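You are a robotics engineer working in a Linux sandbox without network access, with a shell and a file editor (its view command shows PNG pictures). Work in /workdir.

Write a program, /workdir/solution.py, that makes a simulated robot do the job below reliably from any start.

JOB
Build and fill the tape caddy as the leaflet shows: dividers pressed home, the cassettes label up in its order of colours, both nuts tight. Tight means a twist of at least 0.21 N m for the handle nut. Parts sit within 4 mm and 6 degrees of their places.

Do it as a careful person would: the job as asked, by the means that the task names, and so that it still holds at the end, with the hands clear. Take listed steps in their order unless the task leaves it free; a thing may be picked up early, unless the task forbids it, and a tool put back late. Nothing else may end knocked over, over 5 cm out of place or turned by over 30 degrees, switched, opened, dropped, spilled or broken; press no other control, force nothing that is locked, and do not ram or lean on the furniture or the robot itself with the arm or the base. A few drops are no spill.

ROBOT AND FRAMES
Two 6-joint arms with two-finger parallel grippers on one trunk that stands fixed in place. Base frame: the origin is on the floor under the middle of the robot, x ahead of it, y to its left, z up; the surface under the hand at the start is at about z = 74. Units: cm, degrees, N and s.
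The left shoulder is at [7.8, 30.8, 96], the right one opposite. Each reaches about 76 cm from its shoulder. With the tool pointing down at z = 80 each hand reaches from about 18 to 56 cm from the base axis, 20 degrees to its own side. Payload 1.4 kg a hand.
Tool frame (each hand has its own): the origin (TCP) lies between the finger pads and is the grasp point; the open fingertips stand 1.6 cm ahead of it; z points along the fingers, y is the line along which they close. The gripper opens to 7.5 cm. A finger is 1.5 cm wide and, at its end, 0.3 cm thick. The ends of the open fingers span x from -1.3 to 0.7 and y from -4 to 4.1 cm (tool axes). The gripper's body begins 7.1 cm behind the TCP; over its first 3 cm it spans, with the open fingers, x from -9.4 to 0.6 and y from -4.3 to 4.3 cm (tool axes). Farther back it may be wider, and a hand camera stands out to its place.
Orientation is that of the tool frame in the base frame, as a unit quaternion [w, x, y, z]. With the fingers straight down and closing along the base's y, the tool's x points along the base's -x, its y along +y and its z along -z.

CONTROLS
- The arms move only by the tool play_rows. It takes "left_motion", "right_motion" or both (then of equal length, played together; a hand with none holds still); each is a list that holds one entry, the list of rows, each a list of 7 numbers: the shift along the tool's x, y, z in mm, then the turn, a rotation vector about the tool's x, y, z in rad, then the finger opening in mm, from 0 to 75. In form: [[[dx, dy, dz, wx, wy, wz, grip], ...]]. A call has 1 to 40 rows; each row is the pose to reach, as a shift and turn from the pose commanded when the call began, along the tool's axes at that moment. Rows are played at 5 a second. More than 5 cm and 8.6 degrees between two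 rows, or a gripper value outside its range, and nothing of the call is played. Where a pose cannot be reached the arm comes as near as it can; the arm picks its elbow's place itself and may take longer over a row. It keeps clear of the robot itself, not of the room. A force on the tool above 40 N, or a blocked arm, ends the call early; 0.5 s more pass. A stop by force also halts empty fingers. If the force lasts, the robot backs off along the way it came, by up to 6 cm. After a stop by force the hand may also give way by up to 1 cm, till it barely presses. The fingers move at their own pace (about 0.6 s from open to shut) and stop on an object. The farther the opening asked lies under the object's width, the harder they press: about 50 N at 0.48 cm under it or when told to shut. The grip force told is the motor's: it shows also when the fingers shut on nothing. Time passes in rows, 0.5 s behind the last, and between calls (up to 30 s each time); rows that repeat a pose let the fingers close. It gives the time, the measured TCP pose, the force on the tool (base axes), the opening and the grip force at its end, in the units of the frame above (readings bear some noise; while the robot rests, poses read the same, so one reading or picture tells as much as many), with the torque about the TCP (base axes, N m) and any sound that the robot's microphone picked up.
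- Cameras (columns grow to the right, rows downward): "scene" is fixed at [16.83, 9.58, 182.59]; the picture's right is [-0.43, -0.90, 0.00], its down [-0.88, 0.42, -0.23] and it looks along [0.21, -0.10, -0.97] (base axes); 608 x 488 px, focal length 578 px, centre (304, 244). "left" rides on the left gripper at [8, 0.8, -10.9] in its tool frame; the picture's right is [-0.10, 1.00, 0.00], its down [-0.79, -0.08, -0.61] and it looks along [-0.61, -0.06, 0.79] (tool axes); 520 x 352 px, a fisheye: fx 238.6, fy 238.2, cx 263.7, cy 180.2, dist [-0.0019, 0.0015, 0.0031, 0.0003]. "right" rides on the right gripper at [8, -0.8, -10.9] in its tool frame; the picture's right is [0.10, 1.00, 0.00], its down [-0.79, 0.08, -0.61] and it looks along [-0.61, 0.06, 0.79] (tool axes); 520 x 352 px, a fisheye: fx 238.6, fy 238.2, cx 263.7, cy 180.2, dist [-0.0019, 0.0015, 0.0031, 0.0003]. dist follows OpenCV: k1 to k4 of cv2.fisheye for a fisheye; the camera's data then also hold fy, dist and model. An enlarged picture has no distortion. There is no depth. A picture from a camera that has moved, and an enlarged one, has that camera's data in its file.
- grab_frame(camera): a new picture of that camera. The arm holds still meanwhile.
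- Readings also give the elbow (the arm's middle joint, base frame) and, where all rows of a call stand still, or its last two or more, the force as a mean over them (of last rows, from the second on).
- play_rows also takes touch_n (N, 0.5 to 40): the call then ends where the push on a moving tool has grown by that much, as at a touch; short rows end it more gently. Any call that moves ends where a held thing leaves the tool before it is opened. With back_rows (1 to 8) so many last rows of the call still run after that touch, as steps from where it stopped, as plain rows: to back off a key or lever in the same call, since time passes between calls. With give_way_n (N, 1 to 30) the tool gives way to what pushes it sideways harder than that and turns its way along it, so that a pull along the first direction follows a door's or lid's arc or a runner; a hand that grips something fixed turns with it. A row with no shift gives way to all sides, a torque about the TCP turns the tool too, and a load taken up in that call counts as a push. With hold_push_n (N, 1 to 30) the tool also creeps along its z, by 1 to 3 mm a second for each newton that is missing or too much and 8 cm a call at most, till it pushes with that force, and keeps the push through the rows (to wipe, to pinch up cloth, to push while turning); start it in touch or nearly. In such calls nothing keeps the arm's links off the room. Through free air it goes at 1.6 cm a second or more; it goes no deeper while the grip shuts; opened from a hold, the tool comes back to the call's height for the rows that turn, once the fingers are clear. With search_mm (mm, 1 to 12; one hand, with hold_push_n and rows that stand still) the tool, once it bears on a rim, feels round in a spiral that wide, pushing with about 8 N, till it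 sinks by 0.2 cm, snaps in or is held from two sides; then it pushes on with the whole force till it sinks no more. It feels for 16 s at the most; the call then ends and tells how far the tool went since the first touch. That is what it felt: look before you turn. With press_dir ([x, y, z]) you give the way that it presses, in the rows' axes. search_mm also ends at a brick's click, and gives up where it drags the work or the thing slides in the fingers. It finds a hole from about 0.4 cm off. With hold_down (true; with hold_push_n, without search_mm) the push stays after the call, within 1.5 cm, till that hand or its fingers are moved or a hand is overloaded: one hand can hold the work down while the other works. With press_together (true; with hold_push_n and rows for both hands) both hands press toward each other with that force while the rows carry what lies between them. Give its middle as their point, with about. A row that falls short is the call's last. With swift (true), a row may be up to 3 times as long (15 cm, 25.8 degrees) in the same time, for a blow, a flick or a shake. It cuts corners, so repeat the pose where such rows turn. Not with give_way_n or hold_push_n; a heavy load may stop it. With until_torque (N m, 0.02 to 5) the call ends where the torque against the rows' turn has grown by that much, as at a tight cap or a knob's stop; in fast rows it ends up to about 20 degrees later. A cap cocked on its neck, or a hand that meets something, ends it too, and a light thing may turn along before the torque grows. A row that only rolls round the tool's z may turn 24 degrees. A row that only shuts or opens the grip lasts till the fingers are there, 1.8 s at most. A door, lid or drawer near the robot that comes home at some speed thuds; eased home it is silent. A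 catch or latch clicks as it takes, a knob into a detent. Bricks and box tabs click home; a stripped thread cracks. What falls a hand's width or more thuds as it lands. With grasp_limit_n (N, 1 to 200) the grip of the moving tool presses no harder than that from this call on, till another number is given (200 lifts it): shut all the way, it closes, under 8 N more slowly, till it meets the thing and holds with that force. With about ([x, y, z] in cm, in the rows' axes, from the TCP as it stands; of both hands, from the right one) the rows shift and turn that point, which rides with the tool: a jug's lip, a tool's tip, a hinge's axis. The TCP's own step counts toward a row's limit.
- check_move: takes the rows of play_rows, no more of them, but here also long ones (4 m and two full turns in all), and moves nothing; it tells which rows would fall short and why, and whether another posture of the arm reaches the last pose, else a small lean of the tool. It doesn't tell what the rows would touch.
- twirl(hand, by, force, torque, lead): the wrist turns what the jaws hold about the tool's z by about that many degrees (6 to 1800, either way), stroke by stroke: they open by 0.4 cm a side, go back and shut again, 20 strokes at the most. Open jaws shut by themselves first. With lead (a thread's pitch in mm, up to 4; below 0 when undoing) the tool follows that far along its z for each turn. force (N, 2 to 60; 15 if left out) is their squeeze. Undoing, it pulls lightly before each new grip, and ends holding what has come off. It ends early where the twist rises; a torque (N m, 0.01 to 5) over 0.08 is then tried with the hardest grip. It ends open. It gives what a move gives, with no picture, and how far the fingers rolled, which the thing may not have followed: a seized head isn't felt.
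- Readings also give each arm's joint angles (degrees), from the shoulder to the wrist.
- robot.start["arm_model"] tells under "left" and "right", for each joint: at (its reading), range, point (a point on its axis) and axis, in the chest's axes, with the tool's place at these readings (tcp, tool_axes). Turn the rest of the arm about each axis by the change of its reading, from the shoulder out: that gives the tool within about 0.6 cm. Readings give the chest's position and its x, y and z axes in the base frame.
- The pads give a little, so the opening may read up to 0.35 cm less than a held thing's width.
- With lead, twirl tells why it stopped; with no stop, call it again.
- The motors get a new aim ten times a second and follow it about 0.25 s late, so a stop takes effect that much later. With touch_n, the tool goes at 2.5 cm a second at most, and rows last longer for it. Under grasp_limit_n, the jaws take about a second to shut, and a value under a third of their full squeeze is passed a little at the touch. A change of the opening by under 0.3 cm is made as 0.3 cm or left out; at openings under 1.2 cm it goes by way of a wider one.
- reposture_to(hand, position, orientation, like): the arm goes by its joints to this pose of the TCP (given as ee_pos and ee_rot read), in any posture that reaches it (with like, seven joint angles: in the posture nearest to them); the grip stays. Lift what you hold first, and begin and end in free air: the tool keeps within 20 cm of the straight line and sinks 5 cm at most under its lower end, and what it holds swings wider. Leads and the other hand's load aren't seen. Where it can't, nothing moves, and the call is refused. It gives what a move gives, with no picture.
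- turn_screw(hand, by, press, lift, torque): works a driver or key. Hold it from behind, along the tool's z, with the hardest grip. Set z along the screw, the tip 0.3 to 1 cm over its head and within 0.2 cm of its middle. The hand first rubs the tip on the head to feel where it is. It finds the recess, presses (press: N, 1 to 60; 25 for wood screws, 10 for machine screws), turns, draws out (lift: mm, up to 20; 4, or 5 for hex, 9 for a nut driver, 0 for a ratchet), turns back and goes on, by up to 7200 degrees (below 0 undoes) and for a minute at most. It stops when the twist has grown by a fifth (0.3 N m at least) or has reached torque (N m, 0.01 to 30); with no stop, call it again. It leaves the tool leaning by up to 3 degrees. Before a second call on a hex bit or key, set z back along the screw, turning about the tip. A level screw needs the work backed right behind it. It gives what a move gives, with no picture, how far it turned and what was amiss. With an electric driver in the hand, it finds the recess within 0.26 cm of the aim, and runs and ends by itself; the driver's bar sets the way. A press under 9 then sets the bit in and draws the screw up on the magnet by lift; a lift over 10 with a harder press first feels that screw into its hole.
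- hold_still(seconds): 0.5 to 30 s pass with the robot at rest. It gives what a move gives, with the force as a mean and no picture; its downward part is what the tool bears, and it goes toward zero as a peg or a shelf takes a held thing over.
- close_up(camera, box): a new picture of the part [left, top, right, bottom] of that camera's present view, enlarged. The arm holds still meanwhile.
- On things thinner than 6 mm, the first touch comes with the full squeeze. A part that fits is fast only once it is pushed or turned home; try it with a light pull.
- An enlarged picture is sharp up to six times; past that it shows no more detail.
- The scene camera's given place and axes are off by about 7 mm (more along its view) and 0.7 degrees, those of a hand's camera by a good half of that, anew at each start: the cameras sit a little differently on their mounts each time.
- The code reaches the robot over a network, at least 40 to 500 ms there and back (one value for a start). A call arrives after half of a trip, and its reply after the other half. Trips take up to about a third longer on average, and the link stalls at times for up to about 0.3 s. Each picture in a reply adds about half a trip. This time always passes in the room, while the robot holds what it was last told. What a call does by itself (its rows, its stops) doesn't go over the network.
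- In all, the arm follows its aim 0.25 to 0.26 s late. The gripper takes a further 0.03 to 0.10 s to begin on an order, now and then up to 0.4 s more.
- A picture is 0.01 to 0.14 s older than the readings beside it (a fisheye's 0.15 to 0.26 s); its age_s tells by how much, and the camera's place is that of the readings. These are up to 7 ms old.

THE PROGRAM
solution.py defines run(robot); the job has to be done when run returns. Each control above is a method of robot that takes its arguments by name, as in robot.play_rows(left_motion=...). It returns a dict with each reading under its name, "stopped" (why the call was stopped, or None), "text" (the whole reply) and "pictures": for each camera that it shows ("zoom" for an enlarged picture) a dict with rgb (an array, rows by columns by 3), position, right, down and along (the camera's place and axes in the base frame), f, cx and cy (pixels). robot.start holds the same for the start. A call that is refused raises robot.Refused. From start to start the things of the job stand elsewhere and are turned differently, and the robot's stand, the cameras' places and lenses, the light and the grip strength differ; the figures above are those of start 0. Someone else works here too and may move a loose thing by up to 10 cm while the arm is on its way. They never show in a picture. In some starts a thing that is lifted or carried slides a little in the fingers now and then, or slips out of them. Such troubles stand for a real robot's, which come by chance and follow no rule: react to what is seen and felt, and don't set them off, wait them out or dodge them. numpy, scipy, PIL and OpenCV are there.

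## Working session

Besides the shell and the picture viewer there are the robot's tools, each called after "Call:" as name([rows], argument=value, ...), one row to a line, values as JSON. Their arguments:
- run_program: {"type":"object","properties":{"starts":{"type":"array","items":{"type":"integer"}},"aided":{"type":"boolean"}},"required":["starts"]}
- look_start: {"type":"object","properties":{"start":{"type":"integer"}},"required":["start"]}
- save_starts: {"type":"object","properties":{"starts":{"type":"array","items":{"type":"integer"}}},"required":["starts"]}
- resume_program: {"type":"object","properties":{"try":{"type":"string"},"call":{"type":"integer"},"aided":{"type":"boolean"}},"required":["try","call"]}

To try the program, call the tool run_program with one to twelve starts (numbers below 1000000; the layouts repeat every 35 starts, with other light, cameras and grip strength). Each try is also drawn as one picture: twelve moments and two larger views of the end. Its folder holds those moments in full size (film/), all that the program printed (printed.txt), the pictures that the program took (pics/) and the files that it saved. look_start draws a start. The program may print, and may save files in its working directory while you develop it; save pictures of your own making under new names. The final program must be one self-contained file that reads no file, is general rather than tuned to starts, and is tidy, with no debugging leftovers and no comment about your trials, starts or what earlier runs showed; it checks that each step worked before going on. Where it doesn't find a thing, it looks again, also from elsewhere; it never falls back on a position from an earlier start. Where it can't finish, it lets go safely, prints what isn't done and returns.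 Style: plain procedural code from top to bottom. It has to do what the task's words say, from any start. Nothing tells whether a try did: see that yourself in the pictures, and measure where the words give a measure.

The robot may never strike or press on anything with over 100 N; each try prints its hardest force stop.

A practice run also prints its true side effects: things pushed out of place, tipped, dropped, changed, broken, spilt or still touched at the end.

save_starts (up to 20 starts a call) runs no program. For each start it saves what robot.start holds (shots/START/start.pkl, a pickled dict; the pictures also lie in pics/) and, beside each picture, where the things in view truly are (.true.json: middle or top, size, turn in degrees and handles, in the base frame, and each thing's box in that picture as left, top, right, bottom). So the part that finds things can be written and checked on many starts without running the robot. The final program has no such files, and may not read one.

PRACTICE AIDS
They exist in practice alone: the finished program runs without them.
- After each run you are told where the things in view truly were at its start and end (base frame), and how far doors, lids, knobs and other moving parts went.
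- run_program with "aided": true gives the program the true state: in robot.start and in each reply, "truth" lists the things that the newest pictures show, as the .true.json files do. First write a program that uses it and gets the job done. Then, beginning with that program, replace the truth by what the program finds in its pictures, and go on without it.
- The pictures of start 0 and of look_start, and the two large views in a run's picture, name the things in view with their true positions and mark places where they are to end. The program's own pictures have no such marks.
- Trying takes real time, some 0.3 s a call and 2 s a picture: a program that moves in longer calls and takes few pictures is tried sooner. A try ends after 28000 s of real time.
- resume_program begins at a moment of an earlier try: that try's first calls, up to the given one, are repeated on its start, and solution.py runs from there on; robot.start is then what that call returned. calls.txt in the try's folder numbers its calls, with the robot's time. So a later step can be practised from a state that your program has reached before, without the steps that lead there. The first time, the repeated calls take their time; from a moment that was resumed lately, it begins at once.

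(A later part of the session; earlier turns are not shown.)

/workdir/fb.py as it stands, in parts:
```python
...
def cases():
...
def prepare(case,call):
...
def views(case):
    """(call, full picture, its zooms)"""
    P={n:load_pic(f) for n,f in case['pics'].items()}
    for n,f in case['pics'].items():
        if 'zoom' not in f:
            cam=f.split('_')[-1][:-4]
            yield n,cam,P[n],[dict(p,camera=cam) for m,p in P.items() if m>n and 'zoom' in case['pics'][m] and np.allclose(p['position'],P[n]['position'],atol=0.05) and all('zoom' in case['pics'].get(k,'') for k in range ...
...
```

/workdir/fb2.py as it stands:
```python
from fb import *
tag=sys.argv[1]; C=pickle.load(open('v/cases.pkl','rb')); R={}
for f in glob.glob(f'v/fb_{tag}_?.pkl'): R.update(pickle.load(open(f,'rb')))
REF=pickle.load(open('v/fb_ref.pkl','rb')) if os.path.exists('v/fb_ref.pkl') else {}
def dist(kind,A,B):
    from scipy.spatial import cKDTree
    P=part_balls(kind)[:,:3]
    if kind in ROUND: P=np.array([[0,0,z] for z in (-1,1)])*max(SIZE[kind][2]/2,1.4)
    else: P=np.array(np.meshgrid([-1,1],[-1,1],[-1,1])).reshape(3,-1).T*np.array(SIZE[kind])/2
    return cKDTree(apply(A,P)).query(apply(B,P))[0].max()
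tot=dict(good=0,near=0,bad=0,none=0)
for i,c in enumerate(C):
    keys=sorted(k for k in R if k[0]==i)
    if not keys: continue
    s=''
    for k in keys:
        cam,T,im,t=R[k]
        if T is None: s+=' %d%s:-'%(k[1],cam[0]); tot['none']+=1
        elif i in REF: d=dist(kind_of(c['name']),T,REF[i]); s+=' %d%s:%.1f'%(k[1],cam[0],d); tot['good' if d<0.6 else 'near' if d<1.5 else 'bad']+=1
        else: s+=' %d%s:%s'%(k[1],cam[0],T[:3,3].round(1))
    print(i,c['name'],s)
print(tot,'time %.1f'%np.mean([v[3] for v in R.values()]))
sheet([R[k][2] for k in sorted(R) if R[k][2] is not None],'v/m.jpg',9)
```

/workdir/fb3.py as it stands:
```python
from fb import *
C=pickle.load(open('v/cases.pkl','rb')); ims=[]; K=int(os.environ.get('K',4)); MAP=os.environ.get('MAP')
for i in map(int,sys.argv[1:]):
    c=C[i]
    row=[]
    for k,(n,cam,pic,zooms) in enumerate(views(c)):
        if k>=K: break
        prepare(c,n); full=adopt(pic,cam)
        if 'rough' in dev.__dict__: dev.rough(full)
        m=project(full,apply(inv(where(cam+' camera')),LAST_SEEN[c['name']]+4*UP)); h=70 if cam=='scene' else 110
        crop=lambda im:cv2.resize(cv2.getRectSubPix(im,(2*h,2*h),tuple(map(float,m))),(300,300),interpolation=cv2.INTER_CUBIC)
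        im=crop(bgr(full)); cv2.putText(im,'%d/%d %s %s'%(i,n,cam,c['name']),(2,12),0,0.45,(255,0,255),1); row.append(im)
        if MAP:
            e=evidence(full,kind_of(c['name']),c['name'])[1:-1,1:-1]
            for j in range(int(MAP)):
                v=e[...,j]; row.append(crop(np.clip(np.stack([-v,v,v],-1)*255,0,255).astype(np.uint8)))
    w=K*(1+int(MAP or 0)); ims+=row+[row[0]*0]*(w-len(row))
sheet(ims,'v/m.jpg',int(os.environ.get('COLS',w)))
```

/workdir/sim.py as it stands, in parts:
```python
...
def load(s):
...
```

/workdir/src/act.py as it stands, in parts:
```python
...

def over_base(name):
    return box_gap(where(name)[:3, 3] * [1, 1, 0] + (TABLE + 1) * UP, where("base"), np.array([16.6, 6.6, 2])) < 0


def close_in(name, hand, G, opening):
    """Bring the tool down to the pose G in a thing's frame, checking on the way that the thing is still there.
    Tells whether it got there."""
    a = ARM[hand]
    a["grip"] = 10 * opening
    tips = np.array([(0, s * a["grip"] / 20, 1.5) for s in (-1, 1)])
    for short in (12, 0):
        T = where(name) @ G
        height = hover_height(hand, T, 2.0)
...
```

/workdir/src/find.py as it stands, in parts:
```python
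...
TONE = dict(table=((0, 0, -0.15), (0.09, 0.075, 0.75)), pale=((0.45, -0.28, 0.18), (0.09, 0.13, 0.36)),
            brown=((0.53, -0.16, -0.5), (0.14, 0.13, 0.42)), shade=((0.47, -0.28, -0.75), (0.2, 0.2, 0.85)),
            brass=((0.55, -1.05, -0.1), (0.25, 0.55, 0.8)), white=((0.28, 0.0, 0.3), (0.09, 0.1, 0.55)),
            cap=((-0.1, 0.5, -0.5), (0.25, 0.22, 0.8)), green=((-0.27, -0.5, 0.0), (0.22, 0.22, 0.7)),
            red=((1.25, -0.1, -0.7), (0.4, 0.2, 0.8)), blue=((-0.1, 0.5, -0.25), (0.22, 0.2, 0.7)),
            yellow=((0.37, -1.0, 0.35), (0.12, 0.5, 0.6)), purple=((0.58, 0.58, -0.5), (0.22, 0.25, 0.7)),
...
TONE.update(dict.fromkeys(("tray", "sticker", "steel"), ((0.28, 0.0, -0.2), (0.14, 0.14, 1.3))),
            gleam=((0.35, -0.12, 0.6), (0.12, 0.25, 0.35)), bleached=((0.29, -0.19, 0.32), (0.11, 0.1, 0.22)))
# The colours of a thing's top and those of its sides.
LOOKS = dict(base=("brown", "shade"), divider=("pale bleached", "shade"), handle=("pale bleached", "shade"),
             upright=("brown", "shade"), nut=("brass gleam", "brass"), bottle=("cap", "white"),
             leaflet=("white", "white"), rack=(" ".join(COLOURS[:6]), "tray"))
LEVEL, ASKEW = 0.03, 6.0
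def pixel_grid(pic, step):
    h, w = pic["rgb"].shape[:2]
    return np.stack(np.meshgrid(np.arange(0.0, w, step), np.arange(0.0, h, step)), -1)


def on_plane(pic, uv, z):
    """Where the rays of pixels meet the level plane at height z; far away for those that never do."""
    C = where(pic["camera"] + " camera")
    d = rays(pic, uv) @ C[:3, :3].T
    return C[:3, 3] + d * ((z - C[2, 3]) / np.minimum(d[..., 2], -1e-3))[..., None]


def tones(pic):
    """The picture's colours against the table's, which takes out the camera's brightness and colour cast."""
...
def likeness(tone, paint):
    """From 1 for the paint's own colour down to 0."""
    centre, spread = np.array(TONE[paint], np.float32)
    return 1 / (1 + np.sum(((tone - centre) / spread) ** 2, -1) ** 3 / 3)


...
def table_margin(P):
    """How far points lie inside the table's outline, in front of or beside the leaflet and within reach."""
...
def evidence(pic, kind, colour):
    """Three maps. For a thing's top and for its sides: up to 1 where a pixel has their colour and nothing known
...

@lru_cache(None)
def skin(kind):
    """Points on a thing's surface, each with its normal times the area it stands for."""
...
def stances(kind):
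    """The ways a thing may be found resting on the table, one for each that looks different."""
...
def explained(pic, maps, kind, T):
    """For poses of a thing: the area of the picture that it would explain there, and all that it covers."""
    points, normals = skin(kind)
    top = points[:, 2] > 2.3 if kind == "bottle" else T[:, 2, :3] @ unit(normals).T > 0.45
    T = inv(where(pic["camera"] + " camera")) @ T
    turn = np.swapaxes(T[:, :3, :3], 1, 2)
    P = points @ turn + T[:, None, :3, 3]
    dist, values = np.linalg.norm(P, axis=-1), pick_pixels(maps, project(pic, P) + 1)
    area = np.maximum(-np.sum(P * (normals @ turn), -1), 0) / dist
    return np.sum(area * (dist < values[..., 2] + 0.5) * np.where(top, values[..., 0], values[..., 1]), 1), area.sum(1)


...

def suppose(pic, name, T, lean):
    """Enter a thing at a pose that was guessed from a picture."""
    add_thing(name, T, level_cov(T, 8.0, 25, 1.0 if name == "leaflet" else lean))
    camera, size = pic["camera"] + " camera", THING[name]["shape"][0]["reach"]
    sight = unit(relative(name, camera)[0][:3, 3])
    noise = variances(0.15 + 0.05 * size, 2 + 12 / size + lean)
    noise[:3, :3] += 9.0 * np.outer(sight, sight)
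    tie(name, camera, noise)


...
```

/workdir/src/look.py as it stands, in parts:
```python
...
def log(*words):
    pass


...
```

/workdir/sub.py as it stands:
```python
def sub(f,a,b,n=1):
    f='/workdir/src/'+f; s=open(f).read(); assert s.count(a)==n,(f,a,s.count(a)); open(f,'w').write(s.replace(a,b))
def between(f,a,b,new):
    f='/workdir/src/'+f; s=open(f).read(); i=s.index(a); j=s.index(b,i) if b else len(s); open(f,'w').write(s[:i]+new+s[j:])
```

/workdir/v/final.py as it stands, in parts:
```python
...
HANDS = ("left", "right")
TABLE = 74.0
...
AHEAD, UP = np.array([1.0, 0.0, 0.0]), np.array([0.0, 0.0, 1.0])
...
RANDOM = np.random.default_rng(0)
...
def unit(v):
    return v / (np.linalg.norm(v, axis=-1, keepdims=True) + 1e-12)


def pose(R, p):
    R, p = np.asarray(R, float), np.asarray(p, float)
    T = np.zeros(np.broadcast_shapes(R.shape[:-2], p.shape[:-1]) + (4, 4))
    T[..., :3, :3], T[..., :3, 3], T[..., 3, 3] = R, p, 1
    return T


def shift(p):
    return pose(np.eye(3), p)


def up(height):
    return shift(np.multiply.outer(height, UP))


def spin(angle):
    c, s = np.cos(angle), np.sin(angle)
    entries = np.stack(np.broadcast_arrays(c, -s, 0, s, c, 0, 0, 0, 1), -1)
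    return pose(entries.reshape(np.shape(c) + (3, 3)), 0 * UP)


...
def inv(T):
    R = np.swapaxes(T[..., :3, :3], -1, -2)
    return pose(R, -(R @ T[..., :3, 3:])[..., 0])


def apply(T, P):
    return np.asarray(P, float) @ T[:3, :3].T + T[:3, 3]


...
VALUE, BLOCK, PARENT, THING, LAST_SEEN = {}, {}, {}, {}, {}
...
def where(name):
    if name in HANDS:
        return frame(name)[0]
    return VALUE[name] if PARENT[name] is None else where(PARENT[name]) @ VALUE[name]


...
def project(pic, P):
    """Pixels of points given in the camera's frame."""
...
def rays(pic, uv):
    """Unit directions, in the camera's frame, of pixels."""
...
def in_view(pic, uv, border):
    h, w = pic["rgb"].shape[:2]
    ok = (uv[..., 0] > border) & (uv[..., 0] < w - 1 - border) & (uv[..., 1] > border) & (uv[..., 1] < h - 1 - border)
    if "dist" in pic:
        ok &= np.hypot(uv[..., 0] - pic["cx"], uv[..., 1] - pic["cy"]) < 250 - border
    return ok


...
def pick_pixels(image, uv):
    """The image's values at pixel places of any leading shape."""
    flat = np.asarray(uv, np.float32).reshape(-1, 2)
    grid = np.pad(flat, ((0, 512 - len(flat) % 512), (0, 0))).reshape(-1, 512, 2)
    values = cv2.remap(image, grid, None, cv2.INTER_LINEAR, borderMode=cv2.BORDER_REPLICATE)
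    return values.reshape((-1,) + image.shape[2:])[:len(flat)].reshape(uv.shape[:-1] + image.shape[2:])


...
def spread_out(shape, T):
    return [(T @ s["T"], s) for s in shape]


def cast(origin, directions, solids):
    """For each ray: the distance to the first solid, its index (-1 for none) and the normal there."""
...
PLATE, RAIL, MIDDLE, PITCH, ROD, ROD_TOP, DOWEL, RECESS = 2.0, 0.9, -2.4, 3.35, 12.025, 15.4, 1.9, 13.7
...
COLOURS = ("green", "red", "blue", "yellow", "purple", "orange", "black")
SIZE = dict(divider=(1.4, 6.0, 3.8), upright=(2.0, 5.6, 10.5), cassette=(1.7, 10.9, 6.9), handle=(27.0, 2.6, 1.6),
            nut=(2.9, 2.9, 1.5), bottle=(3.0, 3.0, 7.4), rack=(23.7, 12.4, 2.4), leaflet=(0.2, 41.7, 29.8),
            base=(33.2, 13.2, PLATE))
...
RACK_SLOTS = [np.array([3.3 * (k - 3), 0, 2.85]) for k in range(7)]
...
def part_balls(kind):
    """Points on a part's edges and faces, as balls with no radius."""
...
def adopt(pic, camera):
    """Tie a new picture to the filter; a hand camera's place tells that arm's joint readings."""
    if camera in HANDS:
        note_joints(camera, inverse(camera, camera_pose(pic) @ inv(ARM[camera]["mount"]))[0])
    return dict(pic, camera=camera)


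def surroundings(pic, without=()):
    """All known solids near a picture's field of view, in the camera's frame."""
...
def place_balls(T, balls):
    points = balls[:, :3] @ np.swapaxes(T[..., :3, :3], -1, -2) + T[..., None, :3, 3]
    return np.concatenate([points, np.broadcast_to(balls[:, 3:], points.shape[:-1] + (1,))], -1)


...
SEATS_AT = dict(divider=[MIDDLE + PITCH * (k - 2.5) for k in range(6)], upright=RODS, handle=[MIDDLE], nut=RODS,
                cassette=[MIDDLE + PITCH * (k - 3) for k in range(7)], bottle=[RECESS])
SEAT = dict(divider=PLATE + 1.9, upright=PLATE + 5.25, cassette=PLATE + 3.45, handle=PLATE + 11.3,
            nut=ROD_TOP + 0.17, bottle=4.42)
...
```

View /workdir/v/m.jpg

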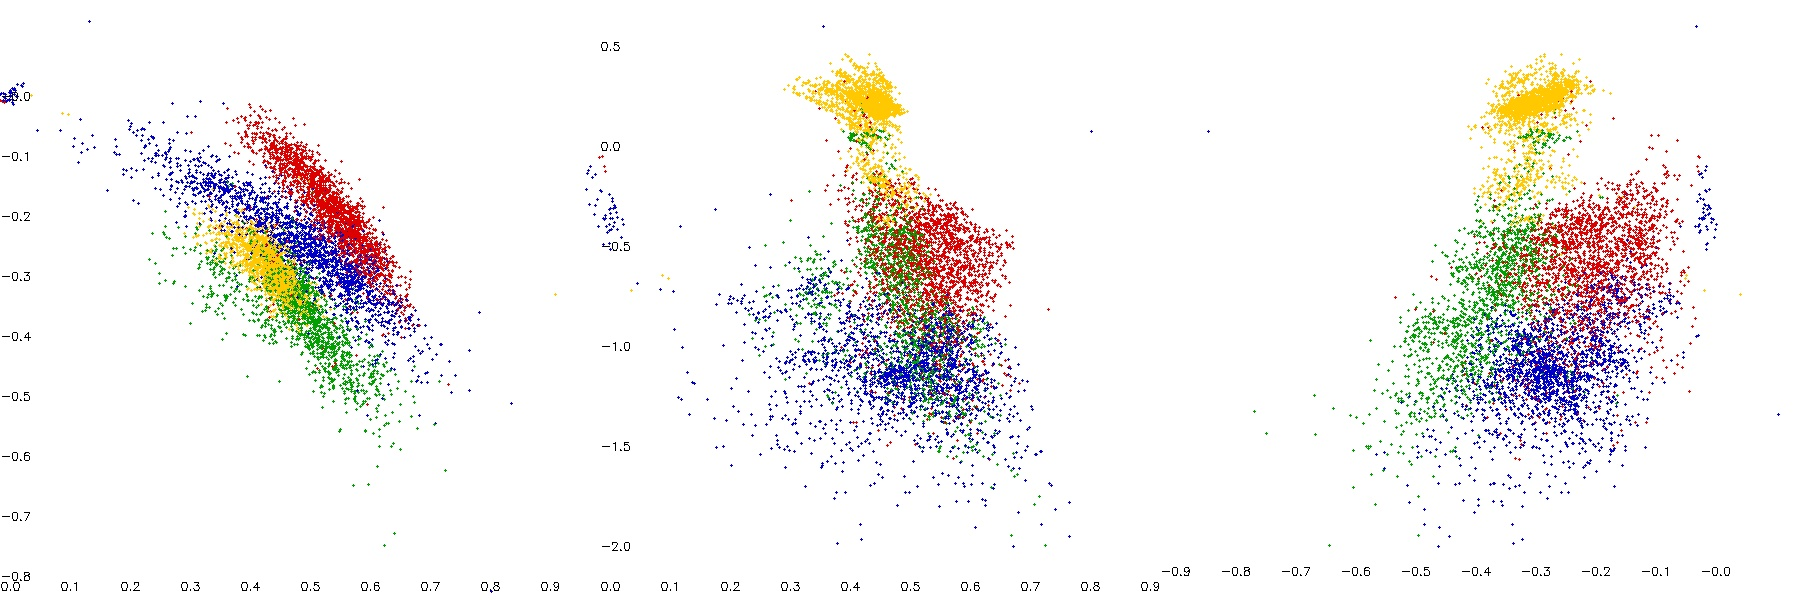

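```bash
cd /workdir && sed -n 24,36p src/state.py && sed -n 131,160p src/state.py && grep -n "skin(\|explained(\|evidence(\|guesses(\|relief(\|LOOKS" src/{look,find,move,plan,goal,survey,act,fit,screw,drag,job}.py | cut -c1-140; sed -i 's/drop=\[r for r in rec if case\[.call.\]-6<=r\[0\]<=case\[.call.\]\]\[0\]/drop=[r for r in rec if r[0]<=case["call"]][-1]/' fb.py; grep -c 'r\[0\]<=case\["call"\]' fb.py; sed -n 1,60p src/shapes.py
```

```text
def loosen(name, cov):
    FILTER["cov"][BLOCK[name], BLOCK[name]] += cov


def level_cov(T, cm, degrees, lean=0.03):
    """The uncertainty, in its own axes, of a thing that rests on a level surface."""
    A = adjoint(pose(T[:3, :3].T, 0 * UP))
    return A @ variances([cm, cm, 0.1 * lean], [lean, lean, degrees]) @ A.T


PLAY = np.array([0.08, 0.06, 0.06, 0.15, 0.12, 0.2]) * DEG


def tie(name, to, noise):
    """Make a new thing's error follow that of the frame it was found from, but for the noise."""
    _, H, cov = relative(to, name)
    P, gain = FILTER["cov"], np.zeros(H.T.shape)
    gain[BLOCK[name]] = np.linalg.solve(cov + noise, H @ P).T[BLOCK[name]]
    A = np.eye(len(P)) - gain @ H
    FILTER["cov"] = A @ P @ A.T + gain @ noise @ gain.T


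def attach(name, parent):
    """From now on a thing rides with this hand or thing (None: it stays where it is)."""
    T, H, cov = relative(parent, name)
    own, P = BLOCK[name], FILTER["cov"]
    cross = H @ P
    P[own, :], P[:, own] = cross, cross.T
    P[own, own] = cov
    VALUE[name], PARENT[name] = T, parent


def observe(a, b, T, noise):
    """Tell the filter that b lies at T as seen from a, with this covariance in b's axes."""
    T0, H, cov = relative(a, b)
    gain = cov @ np.linalg.inv(cov + noise)
    update_filter(H, cov, gain @ offset(T0, T), cov - gain @ cov)
src/look.py:242:    P = apply(relative(pic["camera"] + " camera", name)[0], skin(THING[name]["kind"])[0])
src/find.py:16:LOOKS = dict(base=("brown", "shade"), divider=("pale bleached", "shade"), handle=("pale bleached", "shade"),
src/find.py:76:def evidence(pic, kind, colour):
src/find.py:96:    top, side = map(like, LOOKS.get(kind, [colour or "sticker"] * 2))
src/find.py:106:def skin(kind):
src/find.py:141:def explained(pic, maps, kind, T):
src/find.py:143:    points, normals = skin(kind)
src/find.py:153:def relief(near):
src/find.py:171:    size = np.abs(skin(kind)[0]).max()
src/find.py:178:        gain, area = explained(pic, maps, kind, tries)
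src/find.py:183:def guesses(pic, kind, colour, near=None, reach=np.inf, count=4, fallen=False):
src/find.py:186:    maps, found = evidence(pic, kind, colour), []
src/find.py:188:    size = np.abs(skin(kind)[0]).max()
src/find.py:193:            top = stance[2, 3] if kind == "leaflet" else apply(stance, skin(kind)[0])[:, 2].max()
src/find.py:203:            come_down = relief(near)
src/find.py:208:        score = explained(pic, maps, kind, T)[0]
src/find.py:219:        for T, gain, area in zip(slots, *explained(pic, maps, kind, np.array(slots))):
src/find.py:241:    found = guesses(pic, kind, colour, LAST_SEEN[name], 24, fallen=True) if fallen else []
src/find.py:242:    for T, lean in found + guesses(pic, kind, colour):
src/find.py:249:        options = guesses(close, kind, colour, T[:3, 3], size + 2, 1, fallen)[:5 if fallen else 2]
1


# ---------------------------------------------------------------- solids, and how a camera sees them

PAINT = dict(table=(110, 165, 160), pale=(232, 198, 132), brown=(150, 102, 76), brass=(228, 175, 42),
             white=(235, 232, 222), hole=(45, 35, 25), tray=(200, 198, 185), cap=(70, 110, 215),
             green=(55, 145, 65), red=(205, 45, 40), blue=(55, 100, 200), yellow=(240, 205, 45),
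             purple=(110, 55, 160), orange=(240, 125, 45), black=(52, 54, 54), paper=(235, 232, 222),
             panel=(150, 102, 76))


def box(centre, size, paint, bevel=0.0, edges=True):
    half = np.array(size, float) / 2
    return dict(kind="box", T=shift(centre), half=half, paint=paint, bevel=bevel, edges=edges,
                normals=np.vstack([np.eye(3), -np.eye(3)]), offsets=np.tile(half, 2), reach=np.linalg.norm(half))


def cone(foot, radii, height, paint, turn=(0, 0, 0), edges="sides top foot"):
    """A cylinder or a cone's stump that stands on foot, along z turned by turn."""
    a = np.arange(16) * np.pi / 8
    r0, r1 = np.broadcast_to(radii, 2)
    slope = np.arctan2(r0 - r1, height)
    normals = np.vstack([np.column_stack([np.cos(a) * np.cos(slope), np.sin(a) * np.cos(slope),
                                          np.full(16, np.sin(slope))]), UP, -UP])
    R = rot(turn)
    return dict(kind="cone", T=pose(R, foot + R[:, 2] * height / 2), radii=(r0, r1), paint=paint, edges=edges,
                half=np.array([max(r0, r1), max(r0, r1), height / 2]), normals=normals,
                offsets=np.r_[np.full(16, (r0 + r1) / 2 * np.cos(slope)), height / 2, height / 2],
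                reach=np.hypot(max(r0, r1), height / 2))


def hole(centre, radius):
    """The dark mouth of a hole in a top or bottom face."""
    return cone(centre, radius, 0.004, "hole", (np.pi * (centre[2] < 0), 0, 0), "top")


def hull(points, grow):
    points = np.array(points, float)
    middle = points.mean(0)
    planes = np.unique(np.round(ConvexHull(points - middle).equations, 5), axis=0)
    return dict(kind="hull", T=shift(middle), paint="robot", edges=False, normals=planes[:, :3],
                offsets=grow - planes[:, 3], reach=np.linalg.norm(points - middle, axis=1).max() + 2 * grow)


def spread_out(shape, T):
    return [(T @ s["T"], s) for s in shape]


def cast(origin, directions, solids):
    """For each ray: the distance to the first solid, its index (-1 for none) and the normal there."""
    n = len(directions)
    depth, index, normal = np.full(n, np.inf), np.full(n, -1), np.zeros((n, 3))
    for k, (T, s) in enumerate(solids):
        to = T[:3, 3] - origin
        across = np.sum(to * to, -1) - np.sum(to * directions, 1) ** 2
        near = np.flatnonzero(across < s["reach"] ** 2)
        if len(near) == 0:
            continue
        normals = s["normals"] @ T[:3, :3].T
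        rate = directions[near] @ normals.T + 1e-12
```

```bash
cd /workdir && cat > ed.py <<'E'
from sub import *
sub('find.py','''            gleam=((0.35, -0.12, 0.6), (0.12, 0.25, 0.35)), bleached=((0.29, -0.19, 0.32), (0.11, 0.1, 0.22)))''',
'''            gleam=((0.35, -0.12, 0.6), (0.12, 0.25, 0.35)), bleached=((0.29, -0.19, 0.32), (0.11, 0.1, 0.22)),
            plate=((0.54, -0.18, -0.6), (0.3, 0.33, 1.0)), flank=((0.47, -0.28, -0.95), (0.3, 0.28, 0.75)))''')
sub('find.py','''    return 1 / (1 + np.sum(((tone - centre) / spread) ** 2, -1) ** 3 / 3)''',
'''    miss = np.sum(((tone - centre) / spread) ** 2, -1)
    if paint == "plate":  # In any light, brown wood that faces up is rosier than all other wood.
        miss += (np.minimum(tone[..., 0] + tone[..., 1] - 0.37, 0) / 0.075) ** 2
    return 1 / (1 + miss ** 3 / 3)''')
between('find.py','def evidence(','@lru_cache(None)\ndef skin','''def evidence(pic, kind, colour):
    """Three maps. For a thing's top and for its sides: up to 1 where a pixel has their colour and nothing known
    explains it, down to -1 where it shows something else that is known. The third has the distance to that.
    With the colour None, any colour will do."""
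    tone, grid = tones(pic), pixel_grid(pic, 4)
    solids = [(T, s) for T, s in surroundings(pic) if s["paint"] != "pale" or s["kind"] == "box"]
    depth, index, normal = cast(0 * UP, rays(pic, grid).reshape(-1, 3), solids)
    paints = np.array([s["paint"] if s["paint"] in TONE else "" for _, s in solids] + ["table"])[index]
    paints[np.isin(paints, ("pale", "brown")) & (normal @ pic["up"] < 0.3)] = "flank"
    paints, depth = paints.reshape(grid.shape[:2]), depth.reshape(grid.shape[:2])
    beyond = (paints == "table") & (table_margin(on_plane(pic, grid, TABLE + 1)) < -3)
    off = ~in_view(pic, grid, -2) | beyond & (kind != "leaflet")

    def enlarge(cells, grow):
        cells = cv2.dilate(cells.astype(np.float32), np.ones((grow, grow)))
        return cv2.resize(cells, tone.shape[1::-1], interpolation=cv2.INTER_NEAREST)

    def like(names):
        return np.max([likeness(tone, paint) for paint in names.split()], 0)

    known, plate = like("table"), like("plate") * enlarge(paints == "brown", 4)
    for paint in set(paints.flat) - {"", "table", "brown"}:
        known = np.maximum(known, like(paint + " shade" * (paint == "pale")) * enlarge(paints == paint, 4))
    known = np.maximum(known, plate)
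    top, side = map(like, LOOKS.get(kind, (colour or "sticker", "sticker")))
    motley = dict(rack=0.8, cassette=0.45).get(kind, 0) * (1 - like("pale bleached brown")) if colour else 0.7
    top = np.maximum(top, motley * (1 - known))
    blank = enlarge(off | (paints == ""), 2) > 0
    maps = [np.where(blank, 0, own - known - 0.2 * (1 - own) * (1 - known))
            for own in (top, np.maximum(side * (1 - plate), 0.85 * top))] + [enlarge(np.minimum(depth, 999), 2)]
    return np.pad(np.stack(maps, -1), ((1, 1), (1, 1), (0, 0))).astype(np.float32)


''')
sub('find.py','''    top = points[:, 2] > 2.3 if kind == "bottle" else T[:, 2, :3] @ unit(normals).T > 0.45
''','''    _, y, z = np.abs(points).T
    top = dict(bottle=points[:, 2] > 2.3, cassette=(y > 4.5) | (z > 2.6) & ((z < 3.4) | (y > 3.2))).get(
        kind, T[:, 2, :3] @ unit(normals).T > 0.45)
''')
E
cat sub.py; python ed.py; K=2 MAP=2 python fb3.py 18 41 45 46 19 40
```

```text
def sub(f,a,b,n=1):
    f='/workdir/src/'+f; s=open(f).read(); assert s.count(a)==n,(f,a,s.count(a)); open(f,'w').write(s.replace(a,b))
def between(f,a,b,new):
    f='/workdir/src/'+f; s=open(f).read(); i=s.index(a); j=s.index(b,i) if b else len(s); open(f,'w').write(s[:i]+new+s[j:])
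```

View /workdir/v/m.jpg

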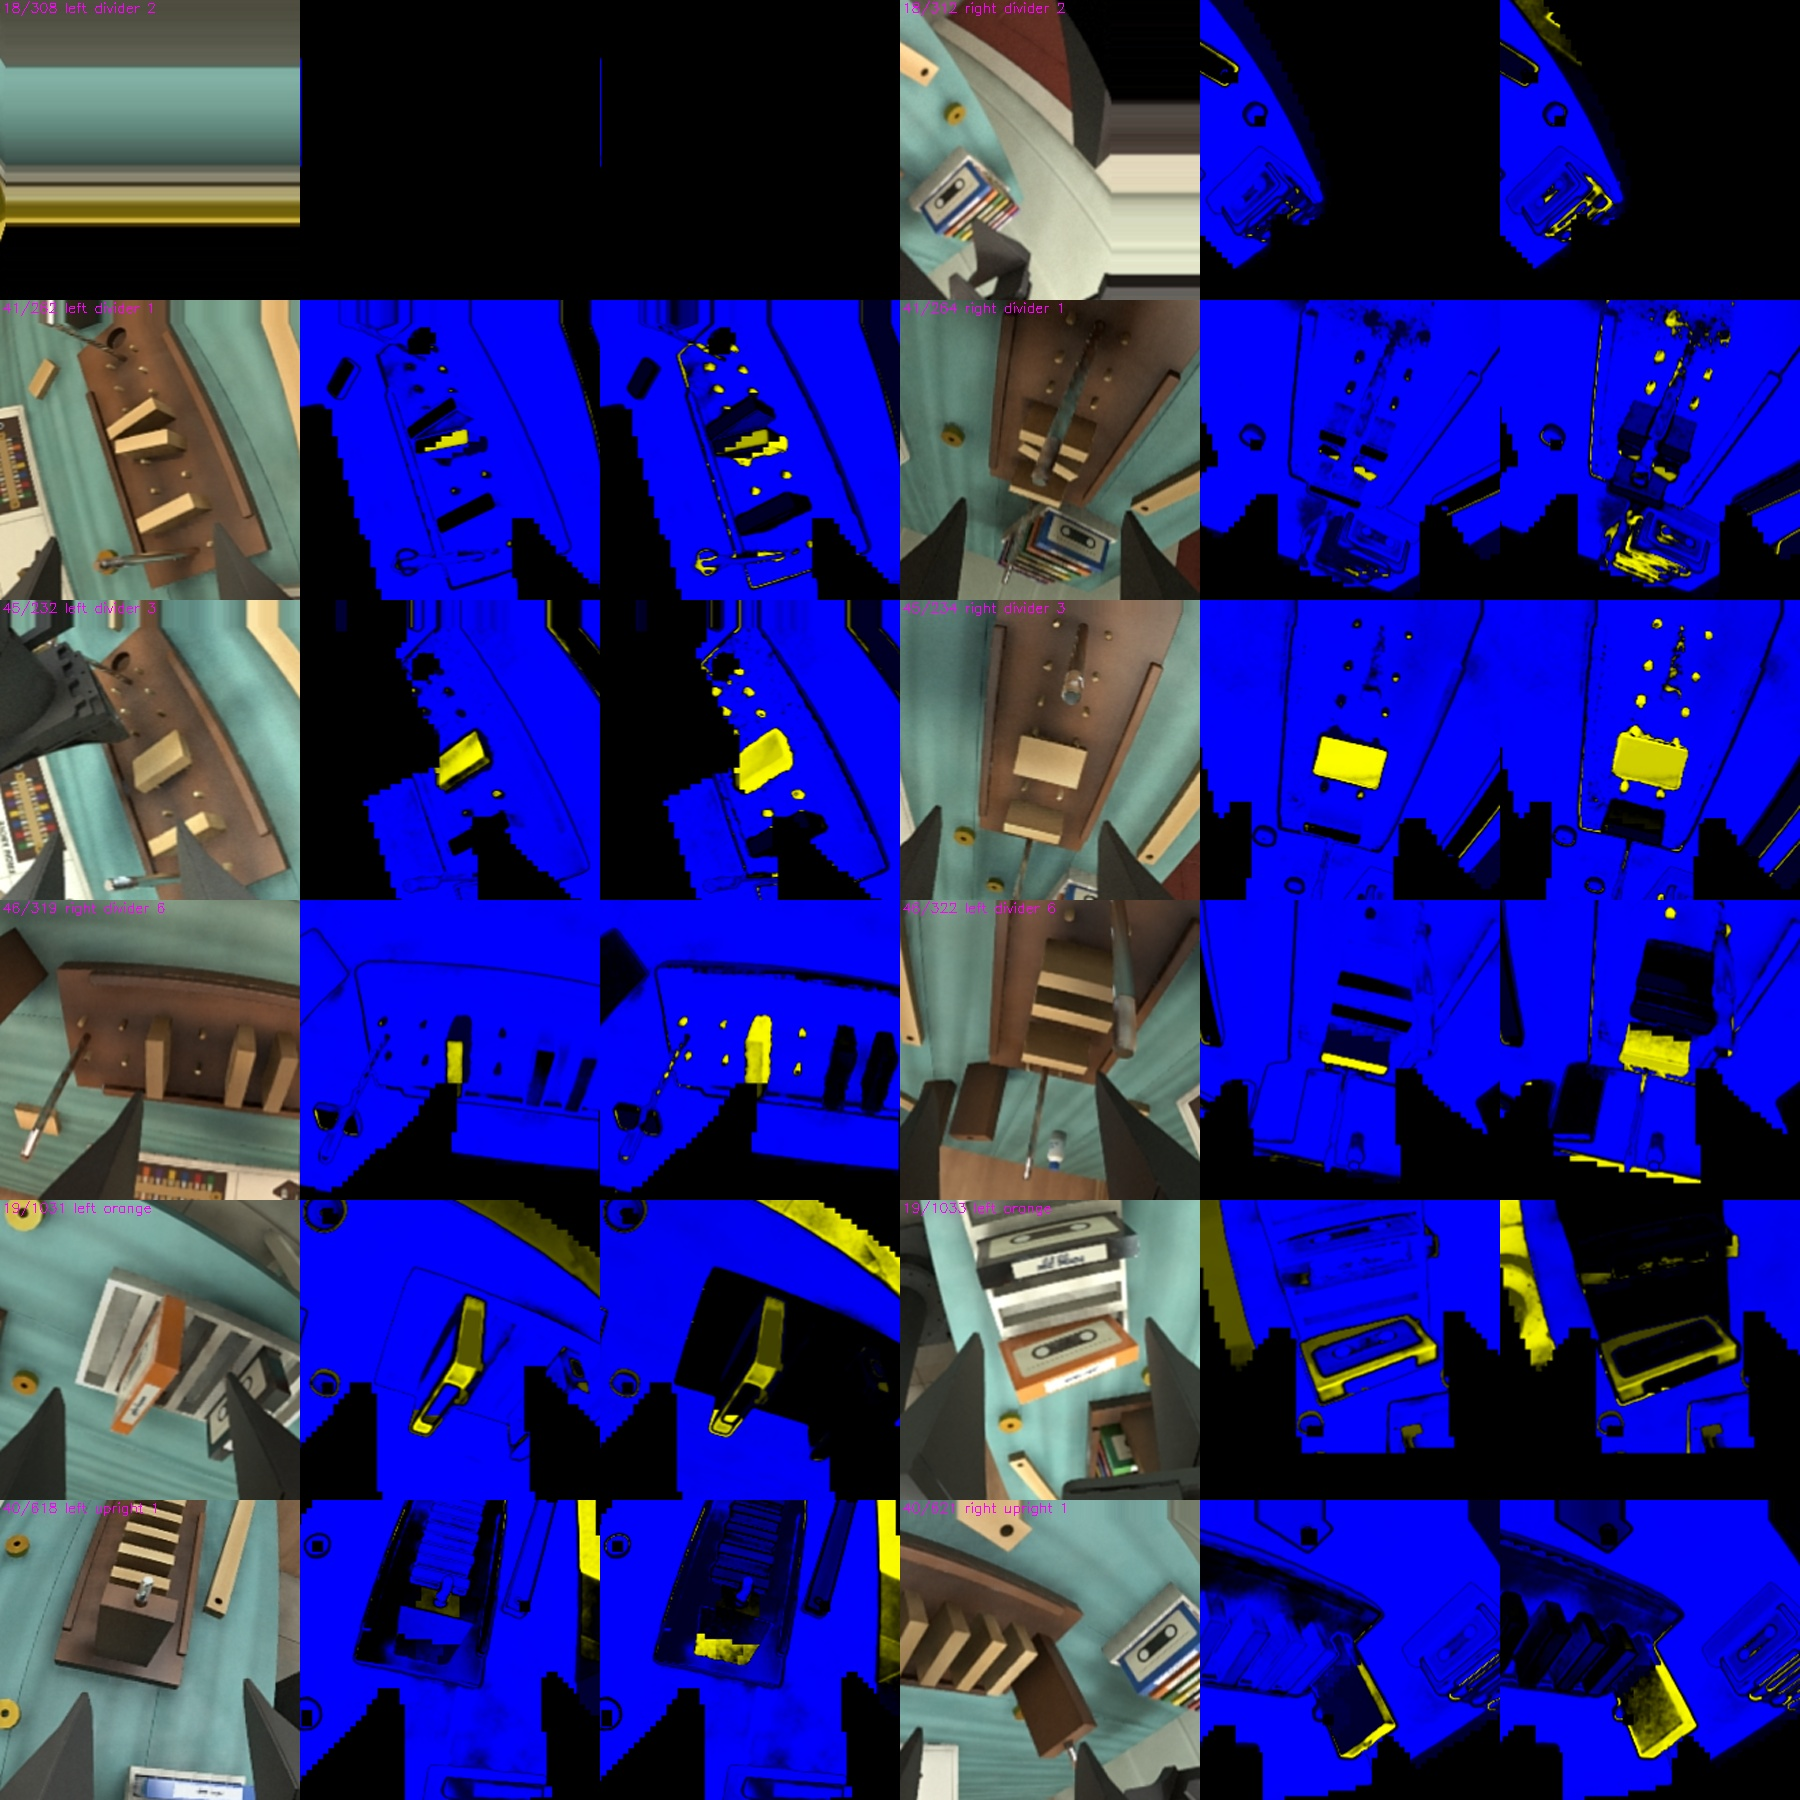

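```bash
cd /workdir && python - <<'E'
s=open('fb.py').read()
s=s.replace('''drop=[r for r in rec if r[0]<=case["call"]][-1]''','''hand=[r for r in rec if r[0]<=case["call"] and r[3]=='grip'][-1][1]; drop=[r for r in rec if r[0]<=case["call"] and r[1]==hand][-1]''')
open('fb.py','w').write(s)
E
cat > fb5.py <<'E'
from fb import *
C=pickle.load(open('v/cases.pkl','rb')); S={}
for i,c in enumerate(C):
    for k,(n,cam,pic,zooms) in enumerate(views(c)):
        if k>=12: break
        prepare(c,n); full=adopt(pic,cam); grid=pixel_grid(full,1); solids=[x for x in surroundings(full)]
        depth,index,normal=cast(0*UP,rays(full,grid).reshape(-1,3),solids)
        paints=np.array([s['paint'] for _,s in solids]+['table'])[index].reshape(grid.shape[:2]); upw=(normal@full['up']).reshape(grid.shape[:2])
        t=tones(full)
        for p in COLOURS+('tray','sticker','brass','white'):
            for side,m in(('top',upw>0.9),('side',abs(upw)<0.1)):
                mask=cv2.erode(((paints==p)&m&in_view(full,grid,6)).astype(np.uint8),np.ones((6,6)))>0
                if mask.sum()>10:
                    v=t[mask]; S.setdefault((p,side),[]).append(v[np.random.randint(len(v),size=60)])
for k,v in sorted(S.items()):
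    n=len(v); v=np.vstack(v); print(k,n,[' '.join('%.2f'%x for x in r) for r in np.percentile(v,[8,25,50,75,92],axis=0).T],'like %.2f'%likeness(v,k[0]).mean())
E
python fb5.py
```

```text
('black', 'side') 40 ['-0.00 0.08 0.31 0.44 0.57', '-0.70 -0.26 -0.06 -0.02 0.01', '-1.82 -1.52 -1.14 -0.79 -0.42'] like 0.26
('black', 'top') 42 ['0.22 0.26 0.31 0.36 0.44', '-0.11 -0.07 -0.04 -0.00 0.04', '-0.95 -0.85 -0.72 -0.59 -0.24'] like 0.74
('blue', 'side') 34 ['-0.30 -0.21 -0.06 0.19 0.42', '0.10 0.37 0.44 0.50 0.55', '-1.49 -1.04 -0.72 -0.58 -0.28'] like 0.46
('blue', 'top') 29 ['-0.14 -0.10 -0.05 -0.00 0.10', '0.35 0.44 0.49 0.53 0.55', '-0.27 -0.19 -0.14 -0.10 -0.01'] like 0.91
('brass', 'side') 3 ['0.33 0.36 0.51 0.66 0.73', '-1.32 -1.16 -1.08 -0.92 -0.78', '-0.70 -0.63 -0.52 -0.46 -0.05'] like 0.81
('brass', 'top') 31 ['0.29 0.42 0.49 0.53 0.65', '-1.15 -1.03 -0.96 -0.81 0.03', '-0.36 -0.08 0.11 0.27 0.49'] like 0.82
('green', 'side') 34 ['-0.39 -0.26 -0.16 0.02 0.22', '-0.78 -0.61 -0.46 -0.34 -0.23', '-1.28 -0.92 -0.68 -0.45 -0.32'] like 0.35
('green', 'top') 23 ['-0.32 -0.25 -0.21 -0.16 -0.08', '-0.61 -0.57 -0.49 -0.44 -0.34', '-0.10 0.03 0.08 0.13 0.18'] like 0.91
('orange', 'side') 29 ['0.49 0.63 0.77 0.85 0.94', '-0.86 -0.59 -0.45 -0.28 -0.14', '-1.02 -0.66 -0.48 -0.33 -0.11'] like 0.33
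('orange', 'top') 30 ['0.40 0.57 0.69 0.81 0.88', '-0.89 -0.74 -0.58 -0.46 -0.14', '-0.25 -0.02 0.07 0.12 0.26'] like 0.66
('purple', 'side') 26 ['0.38 0.49 0.60 0.76 0.91', '0.10 0.38 0.49 0.58 0.76', '-1.83 -1.36 -1.13 -0.89 -0.55'] like 0.41
('purple', 'top') 21 ['0.46 0.53 0.62 0.69 0.73', '0.39 0.46 0.59 0.67 0.76', '-0.76 -0.68 -0.57 -0.41 -0.26'] like 0.88
('red', 'side') 21 ['0.94 1.09 1.22 1.39 1.79', '-0.40 -0.24 -0.10 -0.03 0.04', '-2.36 -1.76 -1.30 -1.03 -0.81'] like 0.55
('red', 'top') 18 ['1.08 1.16 1.30 1.40 1.55', '-0.20 -0.16 -0.12 -0.08 -0.03', '-0.89 -0.75 -0.64 -0.56 -0.40'] like 0.95
('sticker', 'side') 80 ['0.25 0.29 0.32 0.36 0.43', '-0.23 -0.15 -0.10 -0.08 -0.04', '-0.82 -0.40 -0.14 0.08 0.23'] like 0.69
('tray', 'side') 42 ['0.22 0.24 0.25 0.26 0.29', '-0.09 -0.07 -0.06 -0.05 -0.04', '-0.57 -0.35 -0.19 -0.10 -0.02'] like 0.98
('tray', 'top') 60 ['0.29 0.30 0.31 0.34 0.44', '-0.20 -0.08 -0.05 -0.03 0.01', '-0.68 -0.29 0.01 0.24 0.39'] like 0.83
('white', 'side') 38 ['0.14 0.17 0.19 0.21 0.25', '-0.03 -0.00 0.02 0.04 0.05', '-0.40 -0.20 -0.05 0.05 0.15'] like 0.46
('white', 'top') 46 ['0.26 0.28 0.30 0.31 0.32', '-0.04 -0.00 0.03 0.06 0.08', '0.01 0.22 0.36 0.49 0.59'] like 0.93
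('yellow', 'side') 22 ['0.37 0.40 0.43 0.47 0.51', '-1.65 -1.33 -1.10 -0.77 -0.35', '-0.93 -0.60 -0.34 -0.12 0.03'] like 0.31
('yellow', 'top') 22 ['0.28 0.32 0.39 0.43 0.45', '-1.38 -1.13 -0.94 -0.83 -0.51', '0.14 0.25 0.44 0.47 0.52'] like 0.84
```

```bash
cd /workdir && cat > ed.py <<'E'
from sub import *
sub('find.py','''        return np.max([likeness(tone, paint) for paint in names.split()], 0)
''','''        return np.max([likeness(tone + np.float32([0, 0, dimmed]), paint) for paint in names.split()
                       for dimmed in (0, 0.6)[:1 + (paint in COLOURS)]], 0)
''')
between('find.py','def explained(','def suppose(','''def explained(pic, maps, kind, T):
    """For poses of a thing: the area of the picture that it would explain there, and all that it covers."""
    (points, normals), C = skin(kind), where(pic["camera"] + " camera")
    _, y, z = np.abs(points).T
    top = dict(bottle=points[:, 2] > 2.3, cassette=(y > 4.5) | (z > 2.6) & ((z < 3.4) | (y > 3.2))).get(
        kind, T[:, 2, :3] @ unit(normals).T > 0.45)
    nearness, T = (C[2, 3] - TABLE) / np.maximum(C[2, 3] - T[:, 2:3, 3], 5), inv(C) @ T
    turn = np.swapaxes(T[:, :3, :3], 1, 2)
    P = points @ turn + T[:, None, :3, 3]
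    dist, values = np.linalg.norm(P, axis=-1), pick_pixels(maps, project(pic, P) + 1)
    area = np.maximum(-np.sum(P * (normals @ turn), -1), 0) / dist * nearness ** 2
    return np.sum(area * (dist < values[..., 2] + 0.5) * np.where(top, values[..., 0], values[..., 1]), 1), area.sum(1)


def relief(near):
    """A function that lets poses of a part come down on the known things round a point."""
    steps = np.arange(-30, 30, 0.3)
    sky = np.stack([*np.meshgrid(near[0] + steps, near[1] + steps), np.full((200, 200), TABLE + 20)], -1).reshape(-1, 3)
    solids = [pair for name, thing in THING.items() if name != "leaflet" and PARENT[name] not in HANDS
              for pair in spread_out(thing["shape"], where(name))]
    heights = np.maximum(20 - cast(sky, np.tile(-UP, (len(sky), 1)), solids)[0], 0).reshape(200, 200)
    heights = cv2.erode(heights.astype(np.float32), np.ones((3, 3)))

    def come_down(kind, T):
        P = place_balls(T, part_balls(kind))[..., :3]
        return up((TABLE + pick_pixels(heights, (P[..., :2] - near[:2] + 30) / 0.3) - P[..., 2]).max(1)) @ T

    return come_down


def climb(pic, maps, kind, T, come_down=None):
    """Improve a guess by trial, on its level or else lying anyhow, on dowels or in a slot too.
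    Gives the area explained, its share and the pose."""
    size = np.abs(skin(kind)[0]).max()
    for width in np.geomspace(1, 0.1, 20 if come_down else 10):
        d = width * RANDOM.standard_normal((70, 6)) * np.repeat([0.25 * size ** 0.8, 0.5 / size ** 0.4], 3)
        d[:, 2:5] *= bool(come_down)
        d[0] = 0
        tries = pose(Rotation.from_rotvec(d[:, 3:]).as_matrix() @ T[:3, :3], T[:3, 3] + d[:, :3])
        if come_down:
            resting = come_down(kind, tries)[:, 2, 3]
            tries[:, 2, 3] = np.clip(tries[:, 2, 3], resting - 1.5 * (kind == "cassette"), resting + 1.1)
        gain, area = explained(pic, maps, kind, tries)
        T = tries[np.argmax(gain)]
    return gain.max(), gain.max() / area[np.argmax(gain)], T


def over_base(T):
    return "base" in THING and (np.abs((inv(where("base")) @ T)[:2, 3]) < np.array(SIZE["base"][:2]) / 2).all()


def guesses(pic, kind, colour, near=None, reach=np.inf, count=4, fallen=False):
    """The poses at which a thing of this kind best explains what is unexplained in a picture, best first, each with
    the degrees by which it may lean. A fallen thing may also lie on the base, anyhow on others or in a seat."""
    maps, found = evidence(pic, kind, colour), []
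    seeds = np.argwhere(cv2.blur(maps[1:-1, 1:-1, 0], (3, 3)) > 0.55)[:, ::-1].astype(float)
    size = np.abs(skin(kind)[0]).max()
    for floor, stance in [(z, T) for z in (0, PLATE)[:1 + fallen] for T in stances(kind)] + [(None, None)] * fallen:
        if stance is None:
            top = TABLE + RANDOM.uniform(1, 10, len(seeds))
        else:
            top = stance[2, 3] if kind == "leaflet" else floor + apply(stance, skin(kind)[0])[:, 2].max()
        P = on_plane(pic, seeds, top)
        P = P[(table_margin(P) > -2) & (np.linalg.norm(P[:, :2] - (0 if near is None else near[:2]), axis=1) < reach)]
        if floor:
            P = P[(np.abs(apply(inv(where("base")), P)[:, :2]) < np.array(SIZE["base"][:2]) / 2).all(1)]
        if len(P) < 4:
            continue
        P = P[np.unique(np.round(P[:, :2] / min(size / 4, 2.0)), axis=0, return_index=True)[1]]
        P = P[RANDOM.integers(len(P), size=6000 if stance is None else min(60 * len(P), 2400))] * [1, 1, 0]
        T, come_down = shift(P) @ spin(RANDOM.uniform(-1, 1, len(P)) * (0.8 if kind == "leaflet" else np.pi)), None
        if stance is None:
            leans = Rotation.from_rotvec(RANDOM.normal(0, 0.3, (len(P), 3)) * RANDOM.random((len(P), 1))).as_matrix()
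            come_down = relief(near)
            T = come_down(kind, T @ pose(leans, 0 * UP) @ pose(np.array(stances(kind))[RANDOM.integers(
                len(stances(kind)), size=len(P)), :3, :3], 0 * UP))
        else:
            T = up(floor) @ T @ stance
        score = explained(pic, maps, kind, T)[0]
        for k in range(count + 4 * (stance is None)):
            if score.max() > 0:
                best, apart = T[np.argmax(score)], (0.15 if stance is None and k < 4 else 0.8) * size
                score[np.linalg.norm(T[:, :2, 3] - best[:2, 3], axis=1) < apart] = 0
                gain, share, best = climb(pic, maps, kind, best, come_down)
                if stance is None:
                    found.append((0.88 * gain, share, best, ASKEW))
                elif over_base(best) == bool(floor):
                    found.append((gain, share, best, ASKEW / 3 if floor else LEVEL))
    if fallen:
        proud = dict(divider=(0.3, 1.1), upright=(0, 1.1)).get(kind, [0])
        slots = [where("base") @ shift([x, 0, SEAT[kind] + z]) for x in SEATS_AT[kind] for z in proud]
        slots += [where("rack") @ shift(slot) for slot in RACK_SLOTS if kind == "cassette"]
        for T, gain, area in zip(slots, *explained(pic, maps, kind, np.array(slots))):
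            found.append((1.5 * gain, 4 * gain / area, T, ASKEW / 3))
    found = [guess for guess in found if guess[1] > (0.15 if fallen else 0.3) and table_margin(guess[2][:3, 3]) > -0.5]
    found.sort(key=lambda guess: -guess[0])
    log("guesses", kind, [(round(float(g), 1), round(float(q), 2), T[:3, 3].round(1).tolist(), lean) for g, q, T, lean in found[:4]])
    return [guess[2:] for guess in found]


''')
between('act.py','def over_base(','def close_in(','')
sub('act.py','over_base(name)','over_base(where(name))')
E
python ed.py; grep -n "over_base" src/*.py | cut -c1-150; export OMP_NUM_THREADS=1 OPENBLAS_NUM_THREADS=1; (python fb1.py b 0 & python fb1.py b 1; wait) 2>&1 | tail; python fb2.py b
```

```text
src/act.py:189:    rise(hand, HOVER[kind] + 0.5 if kind == "cassette" or over_base(where(name)) else 3.5)
src/find.py:197:def over_base(T):
src/find.py:236:                elif over_base(best) == bool(floor):
0 handle  1184r:[33.4 -6.5 74.8]
1 upright 2  619r:[ 29.9 -47.1  79.2]
2 nut 2  1291l:[57.2 31.5 74.9]
3 red  822l:[41.4 50.  77.5] 828l:[41.5 49.3 80.1]
4 purple  1057l:[40.1 53.4 78.1] 1059l:[40.2 53.5 78.1]
5 purple  1079l:[39.9 53.4 78.3] 1081l:[40.2 53.4 78. ]
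6 nut 1  1551l:[64.2 16.8 74.7]
7 bottle  1812r:[ 54.3 -18.7  78. ]
8 divider 4  753r:[ 48.9 -16.8  74.7]
9 nut 1  1327l:[67.1  4.3 74.7]
10 divider 4  166r:[ 34.5 -42.4  77. ]
11 divider 4  210r:[48.3 -1.2 78. ] 213l:- 214s:[47.7 -2.1 79. ] 217l:- 220r:- 224s:[48.1 -1.5 78.2] 226l:-
12 divider 3  858l:[34.1  3.8 74.7]
13 yellow  758l:[40.9 39.3 79. ] 760l:[39.7 41.2 82.8] 764s:[40.3 37.7 80.1] 768l:[42.7 32.7 78.1] 770l:[40.9 39.  79.1] 773s:[40.3 37.7 80.2] 779l:[41.3 38.9 78.7]
14 yellow  825l:[39.9 39.  79.1]
15 orange  1029l:[39.6 25.9 78.1] 1031l:- 1034s:- 1037l:[39.6 26.1 77.9] 1040l:[39.7 25.8 78. ] 1043s:-
16 divider 2  66r:[ 50.5 -28.4  74.7]
17 green  698l:-
18 divider 2  308l:[48.5  1.  77.9] 312r:- 313s:- 316r:-
19 orange  1031l:[41.  29.2 78.2] 1033l:[40.  28.6 79. ] 1035s:[39.9 28.9 79. ]
20 divider 2  419r:[49.4 -7.9 78.1]
21 handle  1153r:[35.8 -0.9 74.8]
22 bottle  1807r:[ 66.4 -31.4  77.7]
23 divider 2  463r:[43.8 -9.8 74.7]
24 upright 1  770r:- 777l:- 780s:- 785l:- 789r:[72.2 -9.8 75. ]
25 green  1391l:[43.8 42.  78.9]
26 handle  1847l:[62.  46.4 74.8]
27 divider 1  379r:[ 36.6 -23.8  75.9]
28 orange  1142l:[30.5 20.  79.1] 1144l:[30.6 19.8 79.1] 1146s:- 1149l:[30.5 19.9 79.1] 1151l:[30.2 19.6 79.4] 1154s:- 1160l:[30.4 19.7 79. ]
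29 nut 1  1487l:[47.3 23.  74.7]
30 bottle  1981r:[ 67.6 -47.2  75.5]
31 divider 5  243r:[ 40.3 -11.7  74.7]
32 upright 1  610r:[ 57.6 -38.   75. ]
33 divider 4  277l:[37.3 20.8 75.9]
34 divider 2  424r:[ 65.  -36.   74.7]
35 bottle  1862r:[ 55.7 -17.8  77.7]
36 divider 2  465r:[ 62.8 -16.7  74.7]
37 nut 1  1406r:[ 61.5 -19.6  74.7]
38 divider 1  313r:[ 49.1 -53.   75.9]
39 nut 1  1493r:[32.8 -8.2 74.7]
40 upright 1  618l:[47.6 13.5 81.1] 621r:[47.9 14.  81.4]
41 divider 1  262l:[46.3  2.9 77.9] 264r:- 265s:[45.9  2.8 78.8] 267r:- 270l:- 274s:[46.3  2.9 77.9]
42 divider 2  413r:[ 50.2 -21.8  74.7]
43 nut 2  1540l:[53.9 65.2 74.7]
44 divider 3  171r:[ 33.7 -43.5  75.1]
45 divider 3  232l:[49.4  1.8 77.4] 234r:- 235s:- 237r:[49.5  2.1 77.2] 240l:- 247s:[49.3  1.8 77.7] 249l:[49.5  1.8 77.3]
46 divider 6  319r:[47.9 -8.4 77.9] 322l:- 323s:[48.  -8.3 79. ] 328l:[47.6 -8.3 78. ] 331r:- 334s:[47.8 -8.3 79. ] 339l:-
{'good': 0, 'near': 0, 'bad': 0, 'none': 26} time 2.5
```

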